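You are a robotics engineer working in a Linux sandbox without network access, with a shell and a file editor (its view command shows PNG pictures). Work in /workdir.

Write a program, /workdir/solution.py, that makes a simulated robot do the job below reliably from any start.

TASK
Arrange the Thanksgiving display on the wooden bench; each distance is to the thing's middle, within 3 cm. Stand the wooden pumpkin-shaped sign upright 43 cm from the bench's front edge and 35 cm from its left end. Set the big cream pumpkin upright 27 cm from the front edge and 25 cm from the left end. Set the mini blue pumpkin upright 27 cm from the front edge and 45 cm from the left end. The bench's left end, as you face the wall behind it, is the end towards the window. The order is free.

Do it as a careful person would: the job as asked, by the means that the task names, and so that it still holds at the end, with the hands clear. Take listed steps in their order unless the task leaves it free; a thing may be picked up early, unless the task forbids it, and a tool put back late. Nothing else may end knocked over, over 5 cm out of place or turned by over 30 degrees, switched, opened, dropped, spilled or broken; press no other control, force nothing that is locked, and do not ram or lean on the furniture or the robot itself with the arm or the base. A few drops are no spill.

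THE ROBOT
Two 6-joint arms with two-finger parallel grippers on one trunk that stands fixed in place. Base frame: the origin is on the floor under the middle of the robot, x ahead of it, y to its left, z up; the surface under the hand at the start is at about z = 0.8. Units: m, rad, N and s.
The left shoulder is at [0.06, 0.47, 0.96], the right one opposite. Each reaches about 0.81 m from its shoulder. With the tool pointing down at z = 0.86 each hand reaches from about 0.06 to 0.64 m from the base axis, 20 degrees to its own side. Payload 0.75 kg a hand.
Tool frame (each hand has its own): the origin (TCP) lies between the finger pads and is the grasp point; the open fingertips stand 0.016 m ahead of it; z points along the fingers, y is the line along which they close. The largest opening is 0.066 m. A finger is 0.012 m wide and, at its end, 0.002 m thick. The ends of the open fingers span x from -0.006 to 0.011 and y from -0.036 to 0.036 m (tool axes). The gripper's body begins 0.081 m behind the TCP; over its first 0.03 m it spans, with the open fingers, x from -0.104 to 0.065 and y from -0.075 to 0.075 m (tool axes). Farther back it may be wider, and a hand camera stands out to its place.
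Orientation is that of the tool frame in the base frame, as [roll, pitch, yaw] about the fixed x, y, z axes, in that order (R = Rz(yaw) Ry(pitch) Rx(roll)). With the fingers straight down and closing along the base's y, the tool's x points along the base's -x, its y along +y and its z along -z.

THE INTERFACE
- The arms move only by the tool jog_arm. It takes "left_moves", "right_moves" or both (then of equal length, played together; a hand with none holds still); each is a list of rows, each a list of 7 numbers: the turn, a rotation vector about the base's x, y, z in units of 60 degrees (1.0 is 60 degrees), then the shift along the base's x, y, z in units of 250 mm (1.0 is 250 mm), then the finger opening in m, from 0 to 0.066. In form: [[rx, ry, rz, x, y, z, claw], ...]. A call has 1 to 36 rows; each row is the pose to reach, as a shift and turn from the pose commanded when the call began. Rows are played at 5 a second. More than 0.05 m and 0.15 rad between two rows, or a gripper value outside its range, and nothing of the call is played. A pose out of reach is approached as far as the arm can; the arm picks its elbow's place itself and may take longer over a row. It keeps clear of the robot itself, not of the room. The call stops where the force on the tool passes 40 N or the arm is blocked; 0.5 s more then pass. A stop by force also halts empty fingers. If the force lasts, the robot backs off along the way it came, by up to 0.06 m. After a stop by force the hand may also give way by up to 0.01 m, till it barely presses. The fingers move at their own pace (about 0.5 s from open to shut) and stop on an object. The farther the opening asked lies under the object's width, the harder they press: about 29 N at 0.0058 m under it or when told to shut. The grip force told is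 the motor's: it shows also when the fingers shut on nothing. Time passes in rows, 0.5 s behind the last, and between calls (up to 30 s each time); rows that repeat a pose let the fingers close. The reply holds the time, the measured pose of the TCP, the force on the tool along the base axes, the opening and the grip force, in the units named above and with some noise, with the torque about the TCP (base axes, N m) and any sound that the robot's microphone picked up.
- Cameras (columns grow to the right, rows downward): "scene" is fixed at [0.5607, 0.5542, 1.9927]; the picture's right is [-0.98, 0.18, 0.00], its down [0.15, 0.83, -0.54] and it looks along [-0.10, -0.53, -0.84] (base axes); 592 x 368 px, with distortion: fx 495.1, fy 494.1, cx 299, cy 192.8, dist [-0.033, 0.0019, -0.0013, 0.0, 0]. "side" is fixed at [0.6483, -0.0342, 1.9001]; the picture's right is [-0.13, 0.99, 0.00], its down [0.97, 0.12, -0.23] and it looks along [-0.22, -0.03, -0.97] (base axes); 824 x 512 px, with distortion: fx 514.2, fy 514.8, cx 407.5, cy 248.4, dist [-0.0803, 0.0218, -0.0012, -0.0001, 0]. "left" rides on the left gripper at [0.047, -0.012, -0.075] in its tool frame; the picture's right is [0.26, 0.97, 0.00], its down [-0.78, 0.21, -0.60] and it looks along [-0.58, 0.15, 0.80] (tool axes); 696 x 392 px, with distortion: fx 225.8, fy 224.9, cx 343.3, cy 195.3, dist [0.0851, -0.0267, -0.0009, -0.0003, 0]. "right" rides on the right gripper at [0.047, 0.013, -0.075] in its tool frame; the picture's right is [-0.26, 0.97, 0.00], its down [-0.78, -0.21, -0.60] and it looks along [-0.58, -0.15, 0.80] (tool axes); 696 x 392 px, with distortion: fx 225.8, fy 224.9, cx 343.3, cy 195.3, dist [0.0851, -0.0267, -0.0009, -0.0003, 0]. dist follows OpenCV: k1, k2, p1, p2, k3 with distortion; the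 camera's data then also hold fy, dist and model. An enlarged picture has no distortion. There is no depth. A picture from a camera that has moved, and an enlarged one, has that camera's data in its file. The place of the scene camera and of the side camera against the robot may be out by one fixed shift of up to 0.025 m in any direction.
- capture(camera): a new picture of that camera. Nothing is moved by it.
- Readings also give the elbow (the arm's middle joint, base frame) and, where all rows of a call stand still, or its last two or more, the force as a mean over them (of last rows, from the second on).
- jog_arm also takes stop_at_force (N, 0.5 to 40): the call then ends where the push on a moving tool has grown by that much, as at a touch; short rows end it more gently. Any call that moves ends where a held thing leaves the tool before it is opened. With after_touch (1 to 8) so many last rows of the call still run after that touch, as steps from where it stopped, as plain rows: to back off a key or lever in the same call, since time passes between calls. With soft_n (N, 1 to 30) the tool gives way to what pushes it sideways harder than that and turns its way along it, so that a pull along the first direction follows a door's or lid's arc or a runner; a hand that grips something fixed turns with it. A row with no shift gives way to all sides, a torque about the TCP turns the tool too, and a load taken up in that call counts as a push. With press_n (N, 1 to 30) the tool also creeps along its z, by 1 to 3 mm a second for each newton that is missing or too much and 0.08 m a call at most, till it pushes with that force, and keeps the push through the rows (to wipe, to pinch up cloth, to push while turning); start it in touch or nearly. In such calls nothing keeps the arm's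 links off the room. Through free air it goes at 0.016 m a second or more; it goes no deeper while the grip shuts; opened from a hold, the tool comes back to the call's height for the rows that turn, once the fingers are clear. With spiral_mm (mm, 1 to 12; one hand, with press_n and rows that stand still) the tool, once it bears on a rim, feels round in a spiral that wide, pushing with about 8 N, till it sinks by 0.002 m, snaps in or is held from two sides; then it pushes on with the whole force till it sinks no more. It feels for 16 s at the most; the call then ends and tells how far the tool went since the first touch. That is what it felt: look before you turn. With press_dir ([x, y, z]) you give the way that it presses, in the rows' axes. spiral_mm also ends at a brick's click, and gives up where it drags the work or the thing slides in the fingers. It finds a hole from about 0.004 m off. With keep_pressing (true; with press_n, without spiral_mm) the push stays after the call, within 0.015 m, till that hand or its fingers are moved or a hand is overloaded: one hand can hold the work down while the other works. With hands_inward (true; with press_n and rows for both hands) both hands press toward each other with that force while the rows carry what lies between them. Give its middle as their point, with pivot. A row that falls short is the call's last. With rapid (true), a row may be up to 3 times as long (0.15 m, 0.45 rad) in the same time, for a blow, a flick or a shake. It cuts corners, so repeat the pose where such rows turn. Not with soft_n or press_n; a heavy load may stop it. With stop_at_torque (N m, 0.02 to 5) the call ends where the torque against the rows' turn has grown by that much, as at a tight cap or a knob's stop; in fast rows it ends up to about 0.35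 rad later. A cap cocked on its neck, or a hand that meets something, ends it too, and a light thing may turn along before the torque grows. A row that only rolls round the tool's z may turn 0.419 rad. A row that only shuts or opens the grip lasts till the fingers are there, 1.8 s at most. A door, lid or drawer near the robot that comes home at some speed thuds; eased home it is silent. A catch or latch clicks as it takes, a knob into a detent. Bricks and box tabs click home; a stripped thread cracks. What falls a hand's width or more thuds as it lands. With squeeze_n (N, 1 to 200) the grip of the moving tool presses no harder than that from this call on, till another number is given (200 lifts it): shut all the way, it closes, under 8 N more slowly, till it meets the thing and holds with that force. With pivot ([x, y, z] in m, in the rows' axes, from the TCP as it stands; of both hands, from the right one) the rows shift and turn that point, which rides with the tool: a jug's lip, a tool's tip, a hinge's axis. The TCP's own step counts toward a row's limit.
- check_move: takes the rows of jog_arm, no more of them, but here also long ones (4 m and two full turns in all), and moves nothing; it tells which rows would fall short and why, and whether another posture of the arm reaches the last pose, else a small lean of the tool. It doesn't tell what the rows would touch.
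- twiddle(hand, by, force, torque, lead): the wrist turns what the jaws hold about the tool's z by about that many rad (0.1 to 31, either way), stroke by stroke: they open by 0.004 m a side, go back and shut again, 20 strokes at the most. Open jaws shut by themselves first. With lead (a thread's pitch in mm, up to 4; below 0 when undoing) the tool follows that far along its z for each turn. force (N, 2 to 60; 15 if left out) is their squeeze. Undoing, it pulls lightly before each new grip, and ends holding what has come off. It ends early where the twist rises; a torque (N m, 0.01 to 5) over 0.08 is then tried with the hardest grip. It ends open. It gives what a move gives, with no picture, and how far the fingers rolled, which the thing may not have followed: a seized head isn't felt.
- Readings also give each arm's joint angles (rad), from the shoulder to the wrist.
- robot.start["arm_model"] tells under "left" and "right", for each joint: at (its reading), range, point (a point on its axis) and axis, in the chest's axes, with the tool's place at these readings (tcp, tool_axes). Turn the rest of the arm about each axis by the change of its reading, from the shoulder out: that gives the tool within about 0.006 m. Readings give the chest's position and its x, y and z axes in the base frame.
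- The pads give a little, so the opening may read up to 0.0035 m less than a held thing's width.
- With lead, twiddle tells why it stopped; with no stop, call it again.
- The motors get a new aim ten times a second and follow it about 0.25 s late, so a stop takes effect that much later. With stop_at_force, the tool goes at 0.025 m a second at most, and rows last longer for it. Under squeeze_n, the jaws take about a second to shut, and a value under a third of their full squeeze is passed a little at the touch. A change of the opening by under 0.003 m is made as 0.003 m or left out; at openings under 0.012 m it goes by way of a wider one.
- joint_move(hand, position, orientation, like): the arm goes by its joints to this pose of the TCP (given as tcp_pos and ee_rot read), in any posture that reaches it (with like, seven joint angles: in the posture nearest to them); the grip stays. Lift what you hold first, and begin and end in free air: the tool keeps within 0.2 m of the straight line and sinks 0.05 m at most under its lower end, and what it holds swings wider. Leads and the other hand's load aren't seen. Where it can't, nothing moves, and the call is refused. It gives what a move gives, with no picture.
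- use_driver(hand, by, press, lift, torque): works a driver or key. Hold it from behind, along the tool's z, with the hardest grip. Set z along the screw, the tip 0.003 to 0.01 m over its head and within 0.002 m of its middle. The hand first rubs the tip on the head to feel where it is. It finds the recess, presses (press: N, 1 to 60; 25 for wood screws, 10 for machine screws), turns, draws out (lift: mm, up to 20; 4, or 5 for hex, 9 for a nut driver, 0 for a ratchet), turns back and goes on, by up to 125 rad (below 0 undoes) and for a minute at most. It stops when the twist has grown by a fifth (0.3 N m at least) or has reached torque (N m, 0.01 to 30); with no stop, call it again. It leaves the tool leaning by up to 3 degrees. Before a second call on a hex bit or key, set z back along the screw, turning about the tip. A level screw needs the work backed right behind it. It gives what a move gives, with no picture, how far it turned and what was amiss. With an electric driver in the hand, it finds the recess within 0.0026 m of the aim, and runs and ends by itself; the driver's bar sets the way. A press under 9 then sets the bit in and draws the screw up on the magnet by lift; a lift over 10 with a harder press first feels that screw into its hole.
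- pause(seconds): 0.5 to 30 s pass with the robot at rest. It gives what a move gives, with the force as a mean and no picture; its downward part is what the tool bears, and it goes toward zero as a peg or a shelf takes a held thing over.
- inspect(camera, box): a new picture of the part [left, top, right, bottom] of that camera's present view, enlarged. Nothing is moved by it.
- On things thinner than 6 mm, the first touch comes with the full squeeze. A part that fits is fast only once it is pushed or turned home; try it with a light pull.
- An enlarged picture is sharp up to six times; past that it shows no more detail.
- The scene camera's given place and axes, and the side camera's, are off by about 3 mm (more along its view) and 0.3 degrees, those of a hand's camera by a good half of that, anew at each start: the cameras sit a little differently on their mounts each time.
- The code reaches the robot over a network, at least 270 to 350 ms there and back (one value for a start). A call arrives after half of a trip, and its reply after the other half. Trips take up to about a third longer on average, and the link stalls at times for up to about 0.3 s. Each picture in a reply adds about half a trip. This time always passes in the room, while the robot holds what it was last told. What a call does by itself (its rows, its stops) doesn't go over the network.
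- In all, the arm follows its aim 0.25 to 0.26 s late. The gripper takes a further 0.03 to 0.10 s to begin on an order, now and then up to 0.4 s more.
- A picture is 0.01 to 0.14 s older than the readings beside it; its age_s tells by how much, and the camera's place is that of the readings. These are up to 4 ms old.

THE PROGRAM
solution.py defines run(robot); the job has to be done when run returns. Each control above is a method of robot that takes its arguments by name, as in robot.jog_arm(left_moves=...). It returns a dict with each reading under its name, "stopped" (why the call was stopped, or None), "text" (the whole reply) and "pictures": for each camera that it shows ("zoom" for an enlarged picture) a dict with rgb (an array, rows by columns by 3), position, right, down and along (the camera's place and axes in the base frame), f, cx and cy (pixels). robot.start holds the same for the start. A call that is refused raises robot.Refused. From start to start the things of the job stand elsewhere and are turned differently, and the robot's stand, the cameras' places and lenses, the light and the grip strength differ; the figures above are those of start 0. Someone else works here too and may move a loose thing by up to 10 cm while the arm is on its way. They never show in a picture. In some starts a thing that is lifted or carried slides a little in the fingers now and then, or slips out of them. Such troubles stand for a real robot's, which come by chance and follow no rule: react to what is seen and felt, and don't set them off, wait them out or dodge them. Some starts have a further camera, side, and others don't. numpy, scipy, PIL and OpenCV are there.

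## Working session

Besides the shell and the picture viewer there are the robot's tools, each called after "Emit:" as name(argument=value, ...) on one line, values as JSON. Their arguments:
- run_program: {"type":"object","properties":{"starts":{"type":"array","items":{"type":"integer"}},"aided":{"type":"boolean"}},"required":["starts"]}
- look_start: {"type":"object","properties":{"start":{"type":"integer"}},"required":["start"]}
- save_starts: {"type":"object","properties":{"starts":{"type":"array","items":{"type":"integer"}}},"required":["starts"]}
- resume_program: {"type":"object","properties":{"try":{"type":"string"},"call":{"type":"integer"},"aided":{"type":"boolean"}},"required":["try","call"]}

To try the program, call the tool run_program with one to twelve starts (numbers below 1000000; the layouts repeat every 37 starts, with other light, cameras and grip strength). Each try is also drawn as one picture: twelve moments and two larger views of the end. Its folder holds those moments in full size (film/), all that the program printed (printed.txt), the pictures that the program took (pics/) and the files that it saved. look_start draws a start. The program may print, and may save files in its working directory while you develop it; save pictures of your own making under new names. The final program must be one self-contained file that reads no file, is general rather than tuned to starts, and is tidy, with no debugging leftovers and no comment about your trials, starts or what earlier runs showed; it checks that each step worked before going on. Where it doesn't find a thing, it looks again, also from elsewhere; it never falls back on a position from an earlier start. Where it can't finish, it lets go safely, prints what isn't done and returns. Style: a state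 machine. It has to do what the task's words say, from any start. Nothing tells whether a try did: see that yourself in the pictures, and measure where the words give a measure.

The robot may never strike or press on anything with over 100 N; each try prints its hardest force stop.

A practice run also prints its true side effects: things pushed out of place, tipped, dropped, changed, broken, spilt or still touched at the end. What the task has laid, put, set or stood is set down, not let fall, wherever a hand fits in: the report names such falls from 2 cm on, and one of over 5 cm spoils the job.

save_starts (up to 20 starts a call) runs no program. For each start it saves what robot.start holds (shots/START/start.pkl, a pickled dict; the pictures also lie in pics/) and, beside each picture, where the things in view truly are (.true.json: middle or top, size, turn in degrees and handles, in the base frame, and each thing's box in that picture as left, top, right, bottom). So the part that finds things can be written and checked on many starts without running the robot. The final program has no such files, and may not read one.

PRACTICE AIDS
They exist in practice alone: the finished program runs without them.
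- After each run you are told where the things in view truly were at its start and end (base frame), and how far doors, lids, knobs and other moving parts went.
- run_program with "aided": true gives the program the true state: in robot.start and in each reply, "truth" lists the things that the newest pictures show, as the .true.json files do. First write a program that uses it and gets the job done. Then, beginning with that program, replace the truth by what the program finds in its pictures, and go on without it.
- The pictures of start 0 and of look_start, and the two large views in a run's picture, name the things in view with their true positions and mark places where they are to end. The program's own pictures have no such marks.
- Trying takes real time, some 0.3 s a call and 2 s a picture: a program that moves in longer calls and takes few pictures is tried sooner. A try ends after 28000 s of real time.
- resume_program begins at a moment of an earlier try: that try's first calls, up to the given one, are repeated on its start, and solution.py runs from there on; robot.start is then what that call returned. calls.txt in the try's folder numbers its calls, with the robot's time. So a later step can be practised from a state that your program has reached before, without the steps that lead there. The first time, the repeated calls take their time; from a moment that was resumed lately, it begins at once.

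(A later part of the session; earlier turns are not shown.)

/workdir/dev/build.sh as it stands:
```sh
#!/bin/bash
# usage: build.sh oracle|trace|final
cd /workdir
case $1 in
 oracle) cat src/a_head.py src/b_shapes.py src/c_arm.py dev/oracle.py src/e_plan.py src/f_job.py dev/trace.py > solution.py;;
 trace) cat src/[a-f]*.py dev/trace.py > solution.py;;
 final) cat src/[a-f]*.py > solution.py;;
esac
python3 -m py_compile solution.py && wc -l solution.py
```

```bash
cd /workdir; python3 dev/trips.py 040; cat runs/040_*/printed.txt | head; grep -n -i -c stop runs/040_start6029/calls.txt; sed -n 60,330p runs/040_start6029/calls.txt | grep jog | cut -c1-110 | head -120; cat dev/trace.py; cat dev/stops2.py
```

```text
6002 L6 22cm | R11 10cm | L12 19cm | R7 24cm
6005 R2 0cm | L9 0cm | R5 8cm | L6 21cm | R21 33cm | L14 15cm | L7 2cm | R7 26cm
6008 L2 4cm | L4 10cm | R11 11cm | L14 13cm | R5 13cm
6011 L6 11cm | R11 16cm | L13 10cm | R5 12cm
6014 L6 22cm | R11 19cm | L8 2cm | L15 21cm | R6 21cm
6017 R5 5cm | L6 17cm | R15 25cm | L18 24cm | R6 19cm
6020 L7 24cm | R14 25cm | L12 18cm | R6 22cm
6023 L2 5cm | L6 20cm | R12 14cm | L3 2cm | L7 2cm | L11 17cm | R6 19cm
6026 L1 0cm | L7 22cm | R4 3cm | no carry(4) | R14 20cm | L12 20cm | R6 20cm
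6029 L5 11cm | R47 4cm | R12 5cm | R4 10cm
6032 L7 24cm | R12 20cm | L13 15cm | R7 23cm
6035 R6 14cm | L7 18cm | R28 27cm | R8 32cm
0
61 111.4 s jog_arm
62 114.5 s jog_arm
63 118.8 s jog_arm
64 122.1 s jog_arm
65 128.2 s jog_arm
70 139.2 s jog_arm
71 146.4 s jog_arm
74 149.9 s jog_arm
78 154.6 s jog_arm
80 157.6 s jog_arm
82 160.9 s jog_arm
84 164.8 s jog_arm
85 167.2 s jog_arm
89 171.2 s jog_arm
93 175.3 s jog_arm
97 179.2 s jog_arm
101 182.8 s jog_arm
105 186.3 s jog_arm
109 190.4 s jog_arm
113 194.8 s jog_arm
117 198.3 s jog_arm
121 202.0 s jog_arm
125 205.4 s jog_arm
129 209.4 s jog_arm
133 212.9 s jog_arm
137 217.1 s jog_arm
141 220.4 s jog_arm
145 223.8 s jog_arm
149 227.4 s jog_arm
153 231.3 s jog_arm
157 235.4 s jog_arm
161 238.8 s jog_arm
165 242.6 s jog_arm
169 246.0 s jog_arm
173 249.9 s jog_arm
177 254.0 s jog_arm
181 257.2 s jog_arm
185 260.8 s jog_arm
189 265.1 s jog_arm
193 268.2 s jog_arm
197 271.6 s jog_arm
201 275.1 s jog_arm
205 278.9 s jog_arm
209 282.2 s jog_arm
213 285.6 s jog_arm
217 289.3 s jog_arm
221 292.9 s jog_arm
225 297.1 s jog_arm
229 301.0 s jog_arm
233 304.5 s jog_arm
237 308.6 s jog_arm
241 312.2 s jog_arm
245 315.8 s jog_arm
249 319.8 s jog_arm
253 323.3 s jog_arm
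257 327.5 s jog_arm
261 331.1 s jog_arm
268 337.8 s jog_arm
269 340.1 s jog_arm
270 342.4 s jog_arm
274 345.5 s jog_arm
275 348.8 s jog_arm
276 352.9 s jog_arm
277 354.9 s jog_arm
278 362.5 s jog_arm
283 370.1 s jog_arm
284 377.6 s jog_arm
287 381.2 s jog_arm
291 385.8 s jog_arm
293 388.9 s jog_arm
295 392.1 s jog_arm
297 394.9 s jog_arm
298 398.1 s jog_arm
299 400.6 s jog_arm
303 404.9 s jog_arm
307 409.0 s jog_arm
311 413.1 s jog_arm
315 417.3 s jog_arm
319 421.7 s jog_arm
323 426.3 s jog_arm
327 430.9 s jog_arm


# ---- development tracing
import pickle, time
np.set_printoptions(precision=3,suppress=True,linewidth=220)
KEY={'cream':90,'mini':30,'wooden':0}
def truth_pose(t):
    k=t['name'].split()[0]; yaw=np.radians(t['yaw']+KEY[k]); P=Pose.standing(t['centre'][0],t['centre'][1],yaw)
    return P.shifted(P.axes@[0,.013,0]) if k=='wooden' else P
class Spy:
    def __init__(s,robot):
        s.r=robot; s.start=robot.start; s.Refused=robot.Refused; s.T={}; s.log=[]; s.jogs=[]; s.last=robot.start; s.tag=''; s.n=0; s.shown={}; s.note(robot.start); s.job=None
    def note(s,r):
        for t in r.get('truth') or []:
            k=t['name'].split()[0]
            if (k in KEY and t['centre'][0]<.8) or k=='decorating': s.T[k]=t
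    def diff(s):
        o=''
        for k in KEY:
            if k in s.T:
                t=s.T[k]; v=np.r_[t['centre'],t['yaw']/1000,t['tilt']/1000]
                if k not in s.shown or np.abs(v-s.shown[k]).max()>.0015:
                    s.shown[k]=v; o+=f" [{k} {np.array(t['centre'])} y{t['yaw']:.0f} t{t['tilt']:.0f}]"
        return o
    def jog_arm(s,**kw):
        p=s.job and s.job.plan
        if INJECT and s.tag=='carry' and p.thing.name in INJECT and not hasattr(p,'hit') and sum(hasattr(q,'hit') for q in p.thing.plans)<4:
            k=list(kw)[0]; rows=np.array(kw[k]); rng=np.random.default_rng(s.n+int(1e4*s.start['left_tcp_pos'][0]))
            if np.linalg.norm(rows[-1,3:5])*.25>.015 and rng.random()<.7:
                p.hit=1; a=rng.integers(0,max(1,len(rows)//2-1)); m=rng.integers(1,4); c=p.arm.opening+rng.uniform(.0005,.004)
                rows[a:a+m,6]=c; kw={k:rows.tolist()}; print(f'INJECT rows {a}+{m} of {len(rows)} claw {c*1e3:.1f} move',np.round(rows[-1,3:6]*250))
        r=s.r.jog_arm(**kw); s.n+=1; s.last=r; s.note(r); h=list(kw)[0][:-6]
        s.jogs.append(dict(n=s.n,tag=s.tag,side=h,rows=kw[h+'_moves'],r={k:v for k,v in r.items() if k not in('pictures','truth')},truth=dict(s.T),thing=s.job.plan.thing.name if s.job and s.job.plan else None))
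        extra=[l for l in r['text'].split('\n') if l and not l.startswith(('left','right','chest','time','stop'))]
        print(f"{s.n} {r['time_s']:.0f}s {s.tag} {h[0].upper()}",np.array(r[h+'_tcp_pos']),f"w{r[h+'_grip_width']*1e3:.1f} F{np.linalg.norm(r[h+'_wrist_force']):.0f} Fz{r[h+'_wrist_force'][2]:.0f}",(r['stopped'] or '')[:90],extra or '',s.diff())
        return r
    def keep(s,r,cam,key):
        s.n+=1; s.note(r); d=s.diff()
        if d: print(f'{s.n}    pic {cam}',d)
        SAVE_LOG and s.log.append(dict(n=s.n,tag=s.tag,cam=cam,zoom=key=='zoom',pic=r['pictures'][key],truth=dict(s.T),last={k:v for k,v in s.last.items() if k not in('pictures','truth')},
            thing=s.job.plan.thing.name if s.job and s.job.plan else None)); return r
    def capture(s,camera): return s.keep(s.r.capture(camera=camera),camera,camera)
    def inspect(s,camera,box): return s.keep(s.r.inspect(camera=camera,box=box),camera,'zoom')
def vs(spy,thing,pose):
    k=thing.name.split()[0]
    if k not in spy.T: return ''
    t=spy.T[k]; tp=truth_pose(t); dz=t['centre'][2]-{'cream':.856,'mini':.830,'wooden':.922}[k]
    mid=pose.outer(thing.shape.middle[None])[0]-tp.outer(thing.shape.middle[None])[0]-dz*UP
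    return f"est-true {np.round(mid*1e3).astype(int)} yaw {np.degrees(wrap(pose.yaw-tp.yaw)):.0f} z {(pose.place[2]-TOP)*1e3:.0f}/{dz*1e3:.0f} tilt {np.degrees(pose.tilt):.0f}/{t['tilt']:.0f}"
_support=support; SUP=[]
def support(o):
    SUP.append(_support(o)); return SUP[-1]
def hook(cls,name,after):
    f=getattr(cls,name)
    def g(self,*a,**k):
        r=f(self,*a,**k); after(self,r,*a); return r
    setattr(cls,name,g)
def err(g): return f"E {np.round(g.shift*1e3).astype(int)} {np.round(np.degrees(Rotation.from_matrix(g.tool.axes@g.arm.tool.axes.T).as_rotvec()),1)}"
hook(Guide,'look_ahead',lambda g,r: print('     ahead',r,f'{max(SUP[-3:]):.2f}',err(g),vs(g.eyes.link.robot,g.thing,g.thing.pose),'off',np.round(g.arm.tool.inner(g.aim(g.thing.pose).place)*1e3,1)))
hook(Guide,'look_at_load',lambda g,r: print('     load',f'{max(SUP[-4:-1]):.2f} {SUP[-1]:.2f}',err(g),vs(g.eyes.link.robot,g.thing,g.load),'grip',np.round(g.grip.place*1e3).astype(int),f'slid {np.linalg.norm(g.grip.place-g.taken.place)*1e3:.0f}','' if r else 'INSECURE'))
hook(Guide,'find_load',lambda g,r: print('     find',f'{max(SUP[-18:]):.2f}',err(g),vs(g.eyes.link.robot,g.thing,g.load),'lean',np.round(np.degrees(g.load.axes[2,:2]),1),'grip',np.round(g.grip.place*1e3).astype(int)))
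def looked(e,r,*a):
    print('     look',r,' | '.join(f"{t.name[0]} {'' if t.seen else 'UNSEEN'} {vs(e.link.robot,t,t.pose)[9:].split(' z')[0] if t.pose else ''}" for t in e.things))
hook(Eyes,'locate',lambda e,r,*a: (r or e.link.robot.tag=='inspect' or not all(t.seen for t in e.things)) and looked(e,r)); hook(Eyes,'look_from',looked)
hook(Eyes,'study',lambda e,r,t: print('     study',t.name,f'{SUP[-1]:.2f}',vs(e.link.robot,t,t.pose)))
hook(Guide,'curls_otherwise',lambda g,r: g.shape.curled and print('     curl',r,f'{np.degrees(wrap(ALL_ROUND[np.argmax(sum(g.thing.curl_votes))]-g.thing.pose.yaw)):.0f}'))
def surveyed(e,r,*a):
    T=e.link.robot.T; L=T.get('decorating',{}).get('centre',[0,0])[1]+1.01; o=''
    for t in e.things:
        ol=r and sight(e.views.values(),t); k=t.name.split()[0]
        if ol and k in T: o+=f" {k[0]}{np.round((e.bench.inner(ol[0].body.pose.place)[:2]-truth_pose(T[k]).place[:2]+[.2,L])*1e3).astype(int)}"
    print('     survey',r,r and f'{e.bench.place[:2]} {np.degrees(e.bench.yaw):.1f}',f'L{L:.2f} errs',o)
hook(Eyes,'survey',surveyed)
def run(robot):
    spy=Spy(robot)
    if NO_SIDE: spy.start={**spy.start,'pictures':{k:v for k,v in spy.start['pictures'].items() if k!='side'}}
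    job=Job(spy); spy.job=job
    state=job.survey
    try:
        while state:
            spy.tag=state.__name__; t0=time.process_time()
            if spy.tag=='approach':
                p=job.plan; tools=p.route@p.grip; az=np.degrees(np.arctan2(tools.axes[:,1,1],tools.axes[:,0,1]))-90
                print(f'PLAN {p.thing.name} {p.arm.side} final={np.linalg.norm(p.route[-1].place-p.thing.goal)<.02} pitch {np.degrees(np.arcsin(-tools.axes[0,2,2])):.0f} az {az[0]:.0f}>{az[-1]:.0f} rel {np.degrees(wrap(np.radians(az[0])-p.route[0].yaw)):.0f} D {np.linalg.norm(p.arm.wrist(tools),axis=1).max():.3f} to',p.route[-1].place[:2],f'yaw {np.degrees(p.route[-1].yaw):.0f}')
            state=state()
    finally:
        L=spy.T.get('decorating',{}).get('centre',[0,0])[1]+1.01
        G={'cream':(.47,L-.25),'wooden':(.63,L-.35),'mini':(.47,L-.45)}
        print('\n'*2400)
        print('END',' '.join(f"{k} {np.round((np.array(spy.T[k]['centre'][:2])-G[k])*1e3).astype(int)} t{spy.T[k]['tilt']:.0f}" for k in G if k in spy.T),'tries',[len(t.plans) for t in job.things])
        pickle.dump(({k:v for k,v in spy.start.items() if k not in('pictures','truth')},spy.jogs),open('jogs.pkl','wb'))
        if SAVE_LOG: pickle.dump(spy.log,open('log.pkl','wb'))
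SAVE_LOG=False
INJECT=()
NO_SIDE=True
STRESS = False
if STRESS:
    Planner.drawing_in=lambda self,a,b: 0*(a-b)
from lib import *
from scipy.optimize import minimize
rows=[]
for pre in sys.argv[1:]:
  for d in sorted(glob.glob(f'/workdir/runs/{pre}*')):
    try: start,J=pickle.load(open(d+'/jogs.pkl','rb'))
    except Exception: continue
    prev=start; k=0
    for j in J:
        if j['tag']=='lift': k+=1
        if j['tag'] in('carry','level') and j['thing'].startswith('wooden'):
            a=Arm(Link(Still(prev)),j['side']); R=np.array(j['rows']); t=a.tool
            end=Pose(t.place+R[-1,3:6]*.25,turned(R[-1,:3]*np.radians(60))@t.axes); q=a.joints(t); dq=wrap(a.joints(end)-q)
            rows.append([hash((d,k))%10**6,'passed' in (j['r']['stopped'] or ''),a.span(t),a.span(end)-a.span(t),*q,*dq,a.outward])
        prev=j['r']
A=np.array(rows,float); y=A[:,1]; span=A[:,2]; ds=A[:,3]; q=A[:,4:10]; dq=A[:,10:16]
print(len(A),y.sum())
for name,m in(('not out',ds<.002),('out',ds>=.002)):
  print(name,'rows: wrist pitch, columns: span')
  for lo,hi in zip([0,20,25,30,35,45],[20,25,30,35,45,180]):
    o=''
    for a,b in zip([0,.48,.5,.52,.535,.55],[.48,.5,.52,.535,.55,.7]):
        s=m&(np.degrees(q[:,4])>=lo)&(np.degrees(q[:,4])<hi)&(span>=a)&(span<b); o+=f' {int(y[s].sum()):3d}/{s.sum():<4d}'
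    print(f'{lo:3d}',o)
import itertools
sg=np.tanh(dq/.004)
print('by sign of shoulder, elbow motion (span>.5)')
for a,b in itertools.product((-1,1),repeat=2):
    s=(np.sign(dq[:,1])==a)&(np.sign(dq[:,2])==b)&(span>.5); print(a,b,int(y[s].sum()),s.sum())
np.set_printoptions(precision=2)
s4=np.sin(q[:,3]); c4=np.cos(q[:,3]); s5=np.sin(q[:,4]); c5=np.cos(q[:,4])
F={'1':0*y+1,'1/h':.15/(.303*np.sin(q[:,2]/2)),'sh':sg[:,1],'el':sg[:,2],'az':np.abs(sg[:,0]),'pitch':sg[:,4]*c4,'roll':(sg[:,5]-sg[:,3]*c5)/s5*s4,'roll4':sg[:,3]*c5/s5*s4,'1/s5':1/s5,'|s4|':np.abs(s4)}
X=np.array(list(F.values())).T
w=minimize(lambda w:np.logaddexp(0,-(2*y-1)*(X@w)).sum()+.01*w@w,np.zeros(X.shape[1]),method='BFGS')
for n,a,e in zip(F,w.x,np.sqrt(np.diag(w.hess_inv))): print(n,round(a,2),'+-',round(e,2))
```

View /workdir/runs/040_start6029/film.png

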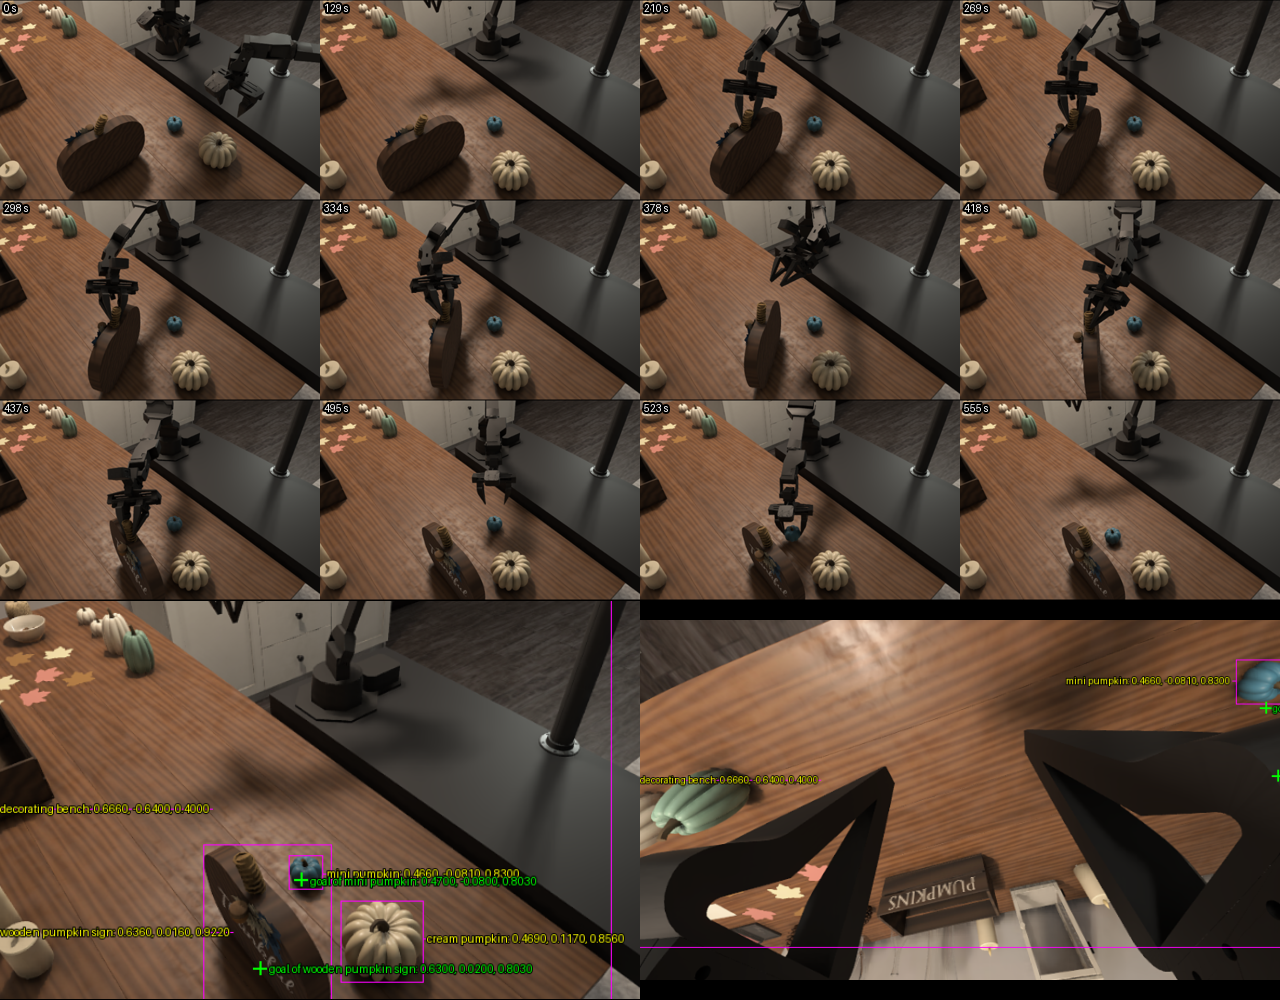

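```bash
cd /workdir; sed -i "/print('\\\\n'\*2400)/d; s/^NO_SIDE=True/NO_SIDE=False/" dev/trace.py; grep -n "2400\|NO_SIDE" dev/trace.py; sed -i "s/^        print('END'/        print('\\\\n'*2400); print('END'/" dev/trace.py; grep -n "2400" dev/trace.py; dev/build.sh trace
```

```text
76:    if NO_SIDE: spy.start={**spy.start,'pictures':{k:v for k,v in spy.start['pictures'].items() if k!='side'}}
94:NO_SIDE=False
89:        print('\n'*2400); print('END',' '.join(f"{k} {np.round((np.array(spy.T[k]['centre'][:2])-G[k])*1e3).astype(int)} t{spy.T[k]['tilt']:.0f}" for k in G if k in spy.T),'tries',[len(t.plans) for t in job.things])
1602 solution.py
```

Emit:
run_program(starts=[6029], aided=true)

```text
start 6029: the program ran to its end; ended at 482 s after 308 calls; force stops 8, the hardest at 40 N; side effects: none; picture: runs/041_start6029/film.png
truly, at the start (base frame, m): wooden pumpkin sign middle [0.66, -0.085, 0.922], turned 0.0 degrees; decorating bench middle [0.666, -0.64, 0.4], turned 0.0 degrees; cream pumpkin middle [0.346, 0.117, 0.856], turned -68.0 degrees; mini pumpkin middle [0.367, -0.076, 0.83], turned -23.0 degrees
truly, at the end (base frame, m): wooden pumpkin sign middle [0.633, 0.015, 0.922], turned 15.0 degrees; decorating bench middle [0.666, -0.64, 0.4], turned 0.0 degrees; cream pumpkin middle [0.468, 0.116, 0.856], turned -83.0 degrees; mini pumpkin middle [0.473, -0.082, 0.83], turned -17.0 degrees
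truly, parts that move: middle bench drawer slides from 0 (shut) to 360 (open) mm: 0 at the start, 0 to 0 on the way, 0 at the end
] yaw 0 | m  [1 3 0] yaw -8

































































































































































































































































































































































































































































































































































































































































































































































































































































































































































































































































































































































































































































































































































































































































































































































































































































































































































































































































































































































































































































































































































































































































































































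































































































































































END cream [-2 -4] t0 wooden [ 3 -5] t1 mini [ 3 -2] t0 tries [1, 2, 1]
```

```bash
cd /workdir; cp keep/v3.py solution.py; grep -v '^$' runs/041_start6029/printed.txt | awk '/PLAN wooden/{f=1} f' | grep -v 'pic ' | cut -c1-230 | head -90
```

```text
PLAN wooden sign right final=False pitch 26 az 31>61 rel 31 D 0.561 to [0.56 0.05] yaw 30
69 137s approach R [ 0.3   -0.56   1.099] w55.9 F6 Fz4   
70 145s approach R [ 0.579 -0.101  1.1  ] w55.9 F8 Fz-4   
73 148s approach R [ 0.58  -0.101  1.063] w55.9 F4 Fz1   
     ahead True 0.39 E [ 6 -4  2] [ 1.5  1.2 -1.5] est-true [2 4 0] yaw 0 z -0/0 tilt 0/1 off [ 3.7  7.8 86.6]
77 153s align R [ 0.605 -0.083  1.04 ] w55.9 F3 Fz-3   
     ahead True 0.37 E [ 8 -5  2] [ 2.   2.3 -2.3] est-true [2 4 0] yaw 1 z -0/0 tilt 0/1 off [-1.6 -0.3 49.1]
79 156s align R [ 0.625 -0.073  1.034] w55.9 F6 Fz-2   
     ahead True 0.45 E [ 9 -4  3] [ 2.1  3.7 -3.9] est-true [2 4 0] yaw 1 z -0/0 tilt 0/1 off [ 3.5  1.  25.2]
81 160s align R [ 0.644 -0.064  1.019] w55.9 F10 Fz-4   
     ahead True 0.48 E [ 8 -8  2] [ 2.   5.1 -6.2] est-true [2 5 0] yaw 2 z -0/0 tilt 0/1 off [-3.2  2.7  0.6]
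83 163s take R [ 0.643 -0.06   1.02 ] w55.9 F2 Fz-1   
84 167s take R [ 0.646 -0.062  1.021] w21.8 F4 Fz1    [wooden [ 0.661 -0.087  0.922] y3 t1]
85 169s lift R [ 0.644 -0.062  1.025] w21.8 F24 Fz-4    [wooden [ 0.657 -0.085  0.925] y3 t3]
     load 0.50 0.59 E [  6 -10  -1] [ 3.5  7.6 -6.2] est-true [2 4 0] yaw 1 z 4/3 tilt 3/3 grip [ -9   0 221] slid 1 
89 173s carry R [ 0.647 -0.057  1.038] w21.8 F12 Fz-9    [wooden [ 0.662 -0.083  0.939] y3 t1]
     load 0.51 0.57 E [  5 -10   2] [ 3.7  6.2 -6.1] est-true [1 3 0] yaw 1 z 18/18 tilt 0/1 grip [-10   1 222] slid 1 
93 178s carry R [ 0.646 -0.05   1.035] w21.8 F12 Fz-9    [wooden [ 0.664 -0.075  0.936] y8 t0]
     load 0.45 0.58 E [ 8 -9  4] [ 4.7  4.9 -3.9] est-true [1 3 0] yaw 1 z 15/15 tilt 1/0 grip [ -8   2 224] slid 4 
97 182s carry R [ 0.635 -0.037  1.034] w21.8 F13 Fz-8    [wooden [ 0.654 -0.062  0.936] y13 t0]
     load 0.56 0.55 E [  6 -10   1] [ 3.2  7.8 -6.7] est-true [1 5 0] yaw 1 z 15/15 tilt 1/0 grip [-10   1 219] slid 2 
101 186s carry R [ 0.625 -0.027  1.031] w21.8 F9 Fz-8    [wooden [ 0.644 -0.051  0.934] y16 t1]
     load 0.54 0.58 E [  8 -11   1] [ 3.1  7.6 -6.5] est-true [1 4 0] yaw 1 z 12/12 tilt 0/1 grip [ -8   0 220] slid 2 
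105 190s carry R [ 0.615 -0.014  1.034] w21.8 F7 Fz-7    [wooden [ 0.634 -0.038  0.937] y18 t1]
     load 0.51 0.53 E [ 10 -10   3] [ 2.7  6.9 -6.2] est-true [ 0  4 -1] yaw 1 z 15/16 tilt 1/1 grip [ -9   1 222] slid 1 
109 194s carry R [ 0.601 -0.001  1.022] w21.8 F21 Fz-8    [wooden [ 0.623 -0.025  0.926] y20 t1]
     load 0.55 0.53 E [10 -8  3] [ 2.6  6.7 -6.7] est-true [ 1  5 -2] yaw 1 z 2/4 tilt 1/1 grip [-11   1 223] slid 2 
113 198s carry R [ 0.602 -0.003  1.019] w21.8 F4 Fz-1 stopped in row 4 (right hand): the force on the tool passed its limit at 40 N (the reading   [wooden [ 0.624 -0.028  0.923] y20 t1]
     load 0.54 0.53 E [ 9 -8  3] [ 2.5  6.4 -6.7] est-true [ 1  5 -3] yaw 1 z -2/1 tilt 1/1 grip [-11   1 224] slid 3 
117 201s carry R [ 0.601 -0.004  1.019] w21.8 F6 Fz2 stopped in row 5 (right hand): the force on the tool passed its limit at 40 N (the reading  
     load 0.47 0.55 E [ 9 -8  3] [ 3.6  7.  -5.7] est-true [ 1  4 -1] yaw 2 z -1/0 tilt 1/1 grip [-10   2 223] slid 2 
121 205s carry R [ 0.6   -0.005  1.019] w21.8 F7 Fz2 stopped in row 5 (right hand): the force on the tool passed its limit at 40 N (the reading   [wooden [ 0.622 -0.028  0.922] y21 t0]
     load 0.55 0.57 E [ 9 -9  5] [ 2.8  5.8 -6.8] est-true [1 4 0] yaw 1 z -0/0 tilt 1/0 grip [-10   1 224] slid 3 
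125 209s carry R [ 0.6   -0.004  1.027] w21.8 F24 Fz-9    [wooden [ 0.622 -0.027  0.93 ] y21 t1]
     load 0.53 0.50 E [ 9 -8  5] [ 4.4  6.  -5.2] est-true [1 4 0] yaw 1 z 8/9 tilt 1/1 grip [-10   2 224] slid 2 
129 212s carry R [ 0.597 -0.001  1.026] w21.8 F4 Fz-0 stopped in row 3 (right hand): the force on the tool passed its limit at 40 N (the reading   [wooden [ 0.619 -0.024  0.93 ] y21 t1]
     load 0.55 0.52 E [10 -9  4] [ 2.9  5.9 -6.4] est-true [ 1  4 -1] yaw 1 z 5/6 tilt 1/1 grip [-10   2 225] slid 4 
133 216s carry R [ 0.596 -0.001  1.024] w21.8 F15 Fz-15   
     load 0.50 0.50 E [ 9 -8  4] [ 3.2  6.8 -6. ] est-true [-1  3  0] yaw 1 z 7/7 tilt 1/1 grip [ -7   2 221] slid 3 
137 220s carry R [0.589 0.01  1.036] w21.8 F14 Fz-12    [wooden [ 0.61  -0.012  0.939] y23 t0]
     load 0.52 0.51 E [ 9 -7  6] [ 2.7  5.7 -6.5] est-true [ 1  4 -1] yaw 1 z 17/18 tilt 1/0 grip [ -9   2 224] slid 3 
141 224s carry R [0.585 0.013 1.033] w21.8 F13 Fz-4 stopped in row 4 (right hand): the force on the tool passed its limit at 40 N (the reading   [wooden [ 0.607 -0.008  0.937] y23 t0]
     load 0.50 0.51 E [ 8 -8  5] [ 3.4  7.  -5.4] est-true [0 4 1] yaw 1 z 15/14 tilt 1/0 grip [-11   2 224] slid 3 
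145 228s carry R [0.575 0.023 1.03 ] w21.8 F17 Fz-13    [wooden [0.598 0.002 0.934] y25 t0]
     load 0.53 0.50 E [10 -8  5] [ 2.4  5.9 -6.4] est-true [ 0  4 -2] yaw 1 z 11/13 tilt 0/0 grip [ -9   1 224] slid 3 
149 231s carry R [0.572 0.025 1.029] w21.8 F2 Fz-2 stopped in row 4 (right hand): the force on the tool passed its limit at 40 N (the reading   [wooden [0.595 0.004 0.933] y25 t0]
     load 0.53 0.52 E [ 9 -9  4] [ 2.1  6.6 -6.3] est-true [ 0  4 -1] yaw 1 z 9/10 tilt 1/0 grip [-11   2 224] slid 3 
153 235s carry R [0.56  0.036 1.029] w21.8 F29 Fz-10    [wooden [0.584 0.016 0.933] y27 t0]
     load 0.49 0.46 E [ 9 -8  4] [ 2.8  7.2 -5.5] est-true [-1  3  0] yaw 1 z 10/11 tilt 1/0 grip [ -9   1 222] slid 1 
157 238s carry R [0.558 0.037 1.028] w21.8 F2 Fz-1 stopped in row 3 (right hand): the force on the tool passed its limit at 40 N (the reading  
     load 0.52 0.45 E [ 9 -8  4] [ 1.3  6.8 -6.7] est-true [ 0  4 -1] yaw 1 z 8/9 tilt 1/1 grip [-11   1 223] slid 2 
161 242s carry R [0.549 0.045 1.028] w21.8 F17 Fz-11    [wooden [0.574 0.025 0.932] y28 t0]
     load 0.52 0.43 E [ 9 -7  4] [ 1.4  6.4 -6.4] est-true [ 0  4 -2] yaw 1 z 9/11 tilt 1/0 grip [-10   2 224] slid 3 
165 246s carry R [0.547 0.048 1.029] w21.8 F4 Fz-1 stopped in row 4 (right hand): the force on the tool passed its limit at 40 N (the reading   [wooden [0.572 0.029 0.933] y29 t1]
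     load 0.52 0.44 E [ 8 -9  2] [ 0.4  7.9 -6.5] est-true [-1  4  0] yaw 0 z 10/10 tilt 0/1 grip [-10   1 221] slid 0 
169 249s carry R [0.543 0.054 1.029] w21.8 F17 Fz-10    [wooden [0.567 0.035 0.933] y29 t0]
     load 0.54 0.44 E [ 8 -9  2] [ 0.2  7.7 -6.5] est-true [-2  3 -1] yaw 1 z 11/12 tilt 1/0 grip [-10   0 220] slid 1 
173 253s set_down R [0.542 0.054 1.027] w21.8 F12 Fz-12    [wooden [0.566 0.034 0.931] y30 t0]
174 256s set_down R [0.544 0.052 1.025] w21.8 F10 Fz-10    [wooden [0.568 0.033 0.929] y29 t0]
     load 0.48 0.46 E [ 7 -8  2] [ 1.1  8.6 -5.4] est-true [-3  2 -1] yaw 1 z 8/9 tilt 1/0 grip [ -9   0 220] slid 2 
178 260s set_down R [0.542 0.054 1.027] w21.8 F10 Fz-9    [wooden [0.567 0.036 0.931] y30 t1]
     load 0.55 0.48 E [ 8 -9  2] [ 0.4  7.9 -6.6] est-true [-1  3 -1] yaw 0 z 8/9 tilt 0/1 grip [ -9   0 221] slid 1 
182 264s set_down R [0.543 0.053 1.023] w21.8 F7 Fz-7    [wooden [0.567 0.034 0.927] y29 t1]
     load 0.50 0.45 E [ 7 -9  3] [ 0.2  7.6 -6.4] est-true [-2  2 -1] yaw 1 z 4/5 tilt 1/1 grip [ -9   1 221] slid 1 
186 268s set_down R [0.542 0.056 1.019] w21.8 F7 Fz-7    [wooden [0.567 0.036 0.923] y30 t0]
     load 0.54 0.48 E [ 8 -9  2] [ 0.5  8.1 -6.7] est-true [-2  3  0] yaw 0 z 1/1 tilt 0/0 grip [ -9   0 220] slid 1 
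190 271s set_down R [0.542 0.055 1.018] w21.8 F16 Fz-11   
191 274s release R [0.544 0.055 1.026] w55.9 F6 Fz-6    [wooden [0.568 0.032 0.922] y29 t1]
192 279s withdraw R [ 0.498 -0.014  1.085] w55.9 F5 Fz-4   
193 281s rise R [ 0.499 -0.014  1.102] w55.9 F5 Fz-2   
194 289s park R [ 0.298 -0.56   1.105] w55.9 F4 Fz-3   
     look False c  [1 4 0] yaw 3 | w  [1 6 0] yaw 1 | m  [1 3 0] yaw -7
     study wooden sign 0.42 est-true [0 7 0] yaw 0 z -0/0 tilt 0/1
PLAN wooden sign left final=True pitch 26 az -24>-39 rel -54 D 0.553 to [0.627 0.033] yaw 14
199 298s approach L [0.299 0.559 1.102] w55.5 F2 Fz1   
200 305s approach L [0.476 0.068 1.097] w55.5 F6 Fz-4   
203 309s approach L [0.475 0.066 1.063] w55.5 F2 Fz-2   
     ahead True 0.42 E [-10 -16   2] [-0.2 -3.3 -2.1] est-true [1 6 0] yaw 1 z -0/0 tilt 0/1 off [ 6.3 17.8 97. ]
207 314s align L [0.521 0.073 1.044] w55.5 F3 Fz-2   
     ahead True 0.42 E [-11 -15   4] [-0.3 -3.9 -2. ] est-true [1 6 0] yaw 1 z -0/0 tilt 0/1 off [-1.1 -3.4 52.2]
209 317s align L [0.543 0.062 1.03 ] w55.5 F6 Fz-1   
     ahead True 0.50 E [-11 -15   5] [-0.1 -4.6 -1.8] est-true [1 6 0] yaw 1 z -0/0 tilt 0/1 off [ 0.8  1.7 24.9]
211 320s align L [0.566 0.06  1.019] w55.5 F1 Fz-0   
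     ahead True 0.53 E [-11 -13   7] [-1.  -4.6 -1.5] est-true [1 6 0] yaw 1 z -0/0 tilt 0/1 off [ 1.6 -3.4  2.1]
213 323s take L [0.566 0.058 1.016] w55.5 F3 Fz-2   
214 326s take L [0.566 0.057 1.016] w24.1 F12 Fz2   
215 328s lift L [0.566 0.059 1.023] w22.2 F21 Fz-3    [wooden [0.563 0.028 0.929] y28 t5]
     load 0.60 0.40 E [-11 -13   7] [-0.9 -4.6 -1.6] est-true [1 7 0] yaw -0 z 6/6 tilt 4/5 grip [-10   1 224] slid 2 
219 333s carry L [0.557 0.044 1.033] w22.2 F8 Fz-5    [wooden [0.559 0.016 0.939] y28 t1]
     load 0.59 0.38 E [-11 -13   7] [-0.8 -4.6 -1.8] est-true [3 7 0] yaw -0 z 17/17 tilt 0/1 grip [-11   1 223] slid 2 
```

```bash
cd /workdir; cp keep/v3.py solution.py; md5sum solution.py keep/v3.py
```

```text
3b273ae0dfad238655b472b11ecca0f6  solution.py
3b273ae0dfad238655b472b11ecca0f6  keep/v3.py
```

Emit:
run_program(starts=[7065,7102,7139,7176,7213,7250,7048,7085,7122,7159,7032,7060])

```text
start 7065: the program ran to its end; ended at 322 s after 184 calls; force stops 0; side effects: none; picture: runs/042_start7065/film.png
truly, at the start (base frame, m): wooden pumpkin sign middle [0.66, -0.085, 0.922], turned 0.0 degrees; decorating bench middle [0.666, -0.64, 0.4], turned 0.0 degrees; cream pumpkin middle [0.346, 0.117, 0.856], turned -68.0 degrees; mini pumpkin middle [0.367, -0.076, 0.83], turned -23.0 degrees
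truly, at the end (base frame, m): wooden pumpkin sign middle [0.632, 0.019, 0.922], turned 23.0 degrees; decorating bench middle [0.666, -0.64, 0.4], turned 0.0 degrees; cream pumpkin middle [0.468, 0.118, 0.856], turned -80.0 degrees; mini pumpkin middle [0.47, -0.081, 0.83], turned -17.0 degrees
truly, parts that move: lantern door turns from 0 (shut) to 120 (open) degrees: 0 at the start, 0 to 0 on the way, 0 at the end

start 7102: the program ran to its end; ended at 529 s after 266 calls; force stops 0; side effects: none; picture: runs/042_start7102/film.png
truly, at the start (base frame, m): wooden pumpkin sign middle [0.66, -0.085, 0.922], turned 0.0 degrees; decorating bench middle [0.666, -0.64, 0.4], turned 0.0 degrees; cream pumpkin middle [0.346, 0.117, 0.856], turned -68.0 degrees; mini pumpkin middle [0.367, -0.076, 0.83], turned -23.0 degrees
truly, at the end (base frame, m): wooden pumpkin sign middle [0.63, 0.015, 0.922], turned 19.0 degrees; decorating bench middle [0.666, -0.64, 0.4], turned 0.0 degrees; cream pumpkin middle [0.472, 0.123, 0.856], turned -86.0 degrees; mini pumpkin middle [0.471, -0.081, 0.83], turned -24.0 degrees
truly, parts that move: lantern door turns from 0 (shut) to 120 (open) degrees: 0 at the start, 0 to 0 on the way, 0 at the end

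start 7139: the program ran to its end; ended at 529 s after 348 calls; force stops 17, the hardest at 40 N; side effects: none; picture: runs/042_start7139/film.png
truly, at the start (base frame, m): wooden pumpkin sign middle [0.66, -0.085, 0.922], turned 0.0 degrees; decorating bench middle [0.666, -0.64, 0.4], turned 0.0 degrees; cream pumpkin middle [0.346, 0.117, 0.856], turned -68.0 degrees; mini pumpkin middle [0.367, -0.076, 0.83], turned -23.0 degrees
truly, at the end (base frame, m): wooden pumpkin sign middle [0.625, 0.017, 0.922], turned 18.0 degrees; decorating bench middle [0.666, -0.64, 0.4], turned 0.0 degrees; cream pumpkin middle [0.471, 0.122, 0.856], turned -83.0 degrees; mini pumpkin middle [0.47, -0.082, 0.83], turned -28.0 degrees
truly, parts that move: left bench drawer slides from 0 (shut) to 360 (open) mm: 0 at the start, 0 to 0 on the way, 0 at the end

start 7176: the program ran to its end; ended at 698 s after 429 calls; force stops 3, the hardest at 40 N; side effects: none; picture: runs/042_start7176/film.png
truly, at the start (base frame, m): wooden pumpkin sign middle [0.66, -0.085, 0.922], turned 0.0 degrees; decorating bench middle [0.666, -0.64, 0.4], turned 0.0 degrees; cream pumpkin middle [0.346, 0.117, 0.856], turned -68.0 degrees; mini pumpkin middle [0.367, -0.076, 0.83], turned -23.0 degrees
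truly, at the end (base frame, m): wooden pumpkin sign middle [0.636, 0.028, 0.922], turned 50.0 degrees; decorating bench middle [0.666, -0.64, 0.4], turned 0.0 degrees; cream pumpkin middle [0.473, 0.119, 0.856], turned -1.0 degrees; mini pumpkin middle [0.47, -0.079, 0.83], turned -27.0 degrees
truly, parts that move: lantern door turns from 0 (shut) to 120 (open) degrees: 0 at the start, 0 to 0 on the way, 0 at the end

start 7213: the program ran to its end; ended at 408 s after 257 calls; force stops 0; side effects: none; picture: runs/042_start7213/film.png
truly, at the start (base frame, m): wooden pumpkin sign middle [0.66, -0.085, 0.922], turned 0.0 degrees; decorating bench middle [0.666, -0.64, 0.4], turned 0.0 degrees; cream pumpkin middle [0.346, 0.117, 0.856], turned -68.0 degrees; mini pumpkin middle [0.367, -0.076, 0.83], turned -23.0 degrees
truly, at the end (base frame, m): wooden pumpkin sign middle [0.629, 0.012, 0.922], turned 13.0 degrees; decorating bench middle [0.666, -0.64, 0.4], turned 0.0 degrees; cream pumpkin middle [0.468, 0.122, 0.856], turned -82.0 degrees; mini pumpkin middle [0.472, -0.078, 0.83], turned -16.0 degrees

start 7250: the program ran to its end; ended at 432 s after 257 calls; force stops 0; side effects: none; picture: runs/042_start7250/film.png
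truly, at the start (base frame, m): wooden pumpkin sign middle [0.66, -0.085, 0.922], turned 0.0 degrees; decorating bench middle [0.666, -0.64, 0.4], turned 0.0 degrees; cream pumpkin middle [0.346, 0.117, 0.856], turned -68.0 degrees; mini pumpkin middle [0.367, -0.076, 0.83], turned -23.0 degrees
truly, at the end (base frame, m): wooden pumpkin sign middle [0.631, 0.016, 0.922], turned 17.0 degrees; decorating bench middle [0.666, -0.64, 0.4], turned 0.0 degrees; cream pumpkin middle [0.47, 0.121, 0.856], turned -79.0 degrees; mini pumpkin middle [0.47, -0.081, 0.83], turned -17.0 degrees

start 7048: the program ran to its end; ended at 489 s after 301 calls; force stops 0; side effects: none; picture: runs/042_start7048/film.png
truly, at the start (base frame, m): wooden pumpkin sign middle [0.66, -0.115, 0.922], turned 0.0 degrees; decorating bench middle [0.666, -0.64, 0.4], turned 0.0 degrees; cream pumpkin middle [0.357, 0.094, 0.856], turned -162.0 degrees; mini pumpkin middle [0.351, -0.12, 0.83], turned 82.0 degrees; tall foam gourd middle [0.35, -1.0, 0.869], turned 0.0 degrees
truly, at the end (base frame, m): wooden pumpkin sign middle [0.627, 0.019, 0.922], turned 34.0 degrees; decorating bench middle [0.666, -0.64, 0.4], turned 0.0 degrees; cream pumpkin middle [0.47, 0.119, 0.856], turned -156.0 degrees; mini pumpkin middle [0.47, -0.079, 0.83], turned 83.0 degrees

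start 7085: the program ran to its end; ended at 444 s after 284 calls; force stops 0; side effects: none; picture: runs/042_start7085/film.png
truly, at the start (base frame, m): wooden pumpkin sign middle [0.66, -0.115, 0.922], turned 0.0 degrees; decorating bench middle [0.666, -0.64, 0.4], turned 0.0 degrees; cream pumpkin middle [0.357, 0.094, 0.856], turned -162.0 degrees; mini pumpkin middle [0.351, -0.12, 0.83], turned 82.0 degrees
truly, at the end (base frame, m): wooden pumpkin sign middle [0.627, 0.026, 0.922], turned 76.0 degrees; decorating bench middle [0.666, -0.64, 0.4], turned 0.0 degrees; cream pumpkin middle [0.467, 0.122, 0.856], turned -145.0 degrees; mini pumpkin middle [0.467, -0.079, 0.83], turned 88.0 degrees

start 7122: the program ran to its end; ended at 764 s after 488 calls; force stops 3, the hardest at 40 N; side effects: none; picture: runs/042_start7122/film.png
truly, at the start (base frame, m): wooden pumpkin sign middle [0.66, -0.115, 0.922], turned 0.0 degrees; decorating bench middle [0.666, -0.64, 0.4], turned 0.0 degrees; cream pumpkin middle [0.357, 0.094, 0.856], turned -162.0 degrees; mini pumpkin middle [0.351, -0.12, 0.83], turned 82.0 degrees
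truly, at the end (base frame, m): wooden pumpkin sign middle [0.63, 0.016, 0.922], turned 13.0 degrees; decorating bench middle [0.666, -0.64, 0.4], turned 0.0 degrees; cream pumpkin middle [0.466, 0.121, 0.856], turned -146.0 degrees; mini pumpkin middle [0.471, -0.079, 0.83], turned 78.0 degrees

start 7159: the program ran to its end; ended at 417 s after 250 calls; force stops 0; side effects: none; picture: runs/042_start7159/film.png
truly, at the start (base frame, m): wooden pumpkin sign middle [0.66, -0.115, 0.922], turned 0.0 degrees; decorating bench middle [0.666, -0.64, 0.4], turned 0.0 degrees; cream pumpkin middle [0.357, 0.094, 0.856], turned -162.0 degrees; mini pumpkin middle [0.351, -0.12, 0.83], turned 82.0 degrees
truly, at the end (base frame, m): wooden pumpkin sign middle [0.632, 0.015, 0.922], turned 34.0 degrees; decorating bench middle [0.666, -0.64, 0.4], turned 0.0 degrees; cream pumpkin middle [0.47, 0.119, 0.856], turned -146.0 degrees; mini pumpkin middle [0.469, -0.082, 0.83], turned 79.0 degrees

start 7032: the program ran to its end; ended at 462 s after 297 calls; force stops 0; side effects: none; picture: runs/042_start7032/film.png
truly, at the start (base frame, m): wooden pumpkin sign middle [0.647, -0.174, 0.922], turned 0.0 degrees; decorating bench middle [0.666, -0.64, 0.4], turned 0.0 degrees; cream pumpkin middle [0.392, 0.014, 0.856], turned -117.0 degrees; mini pumpkin middle [0.412, -0.137, 0.83], turned -171.0 degrees; tall foam gourd middle [0.35, -1.0, 0.869], turned 0.0 degrees
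truly, at the end (base frame, m): wooden pumpkin sign middle [0.632, 0.011, 0.922], turned 15.0 degrees; decorating bench middle [0.666, -0.64, 0.4], turned 0.0 degrees; cream pumpkin middle [0.468, 0.117, 0.856], turned -124.0 degrees; mini pumpkin middle [0.471, -0.081, 0.83], turned 177.0 degrees

start 7060: the program ran to its end; ended at 583 s after 350 calls; force stops 0; side effects: none; picture: runs/042_start7060/film.png
truly, at the start (base frame, m): wooden pumpkin sign middle [0.643, -0.146, 0.922], turned 0.0 degrees; decorating bench middle [0.666, -0.64, 0.4], turned 0.0 degrees; cream pumpkin middle [0.386, -0.012, 0.856], turned -77.0 degrees; mini pumpkin middle [0.357, -0.153, 0.83], turned -61.0 degrees
truly, at the end (base frame, m): wooden pumpkin sign middle [0.63, 0.013, 0.922], turned 15.0 degrees; decorating bench middle [0.666, -0.64, 0.4], turned 0.0 degrees; cream pumpkin middle [0.467, 0.118, 0.856], turned -82.0 degrees; mini pumpkin middle [0.47, -0.079, 0.83], turned -58.0 degrees
```

```bash
cd /workdir; for p in 038 039 040 042; do python3 dev/trips.py $p > /tmp/t$p.txt; cp pics/trips.png pics/trips_$p.png; done; cat /tmp/t042.txt; cat runs/0{38,39,40,42}_*/printed.txt | wc -c; md5sum solution.py runs/0{38,39,40,42}_*/solution.py | cut -c1-32 | sort | uniq -c
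```

```text
7032 L5 15cm | R15 23cm | L18 8cm | R4 9cm
7048 L1 0cm | L5 11cm | R14 11cm | L13 7cm | R5 13cm
7060 turned back | L1 0cm | L6 21cm | R18 27cm | L16 11cm | R5 14cm
7065 L5 11cm | R11 8cm | R5 11cm
7085 L5 9cm | R14 7cm | R15 14cm | R5 13cm
7102 no carry(2) | L1 0cm | L6 17cm | R2 1cm | R11 11cm | R4 10cm
7122 L5 9cm | R19 13cm | L11 3cm | L7 2cm | L3 2cm | L4 2cm | L9 7cm | R5 13cm
7139 L5 12cm | R37 10cm | L8 5cm | R5 10cm
7159 L5 10cm | R13 10cm | L7 6cm | R6 12cm
7176 no carry(2) | L4 4cm | L5 8cm | R3 1cm | R4 2cm | R15 6cm | L16 5cm | R5 10cm
7213 L5 11cm | R13 11cm | L10 8cm | R5 10cm
7250 L5 12cm | R15 12cm | L8 7cm | R5 10cm
0
     49 3b273ae0dfad238655b472b11ecca0f6
```

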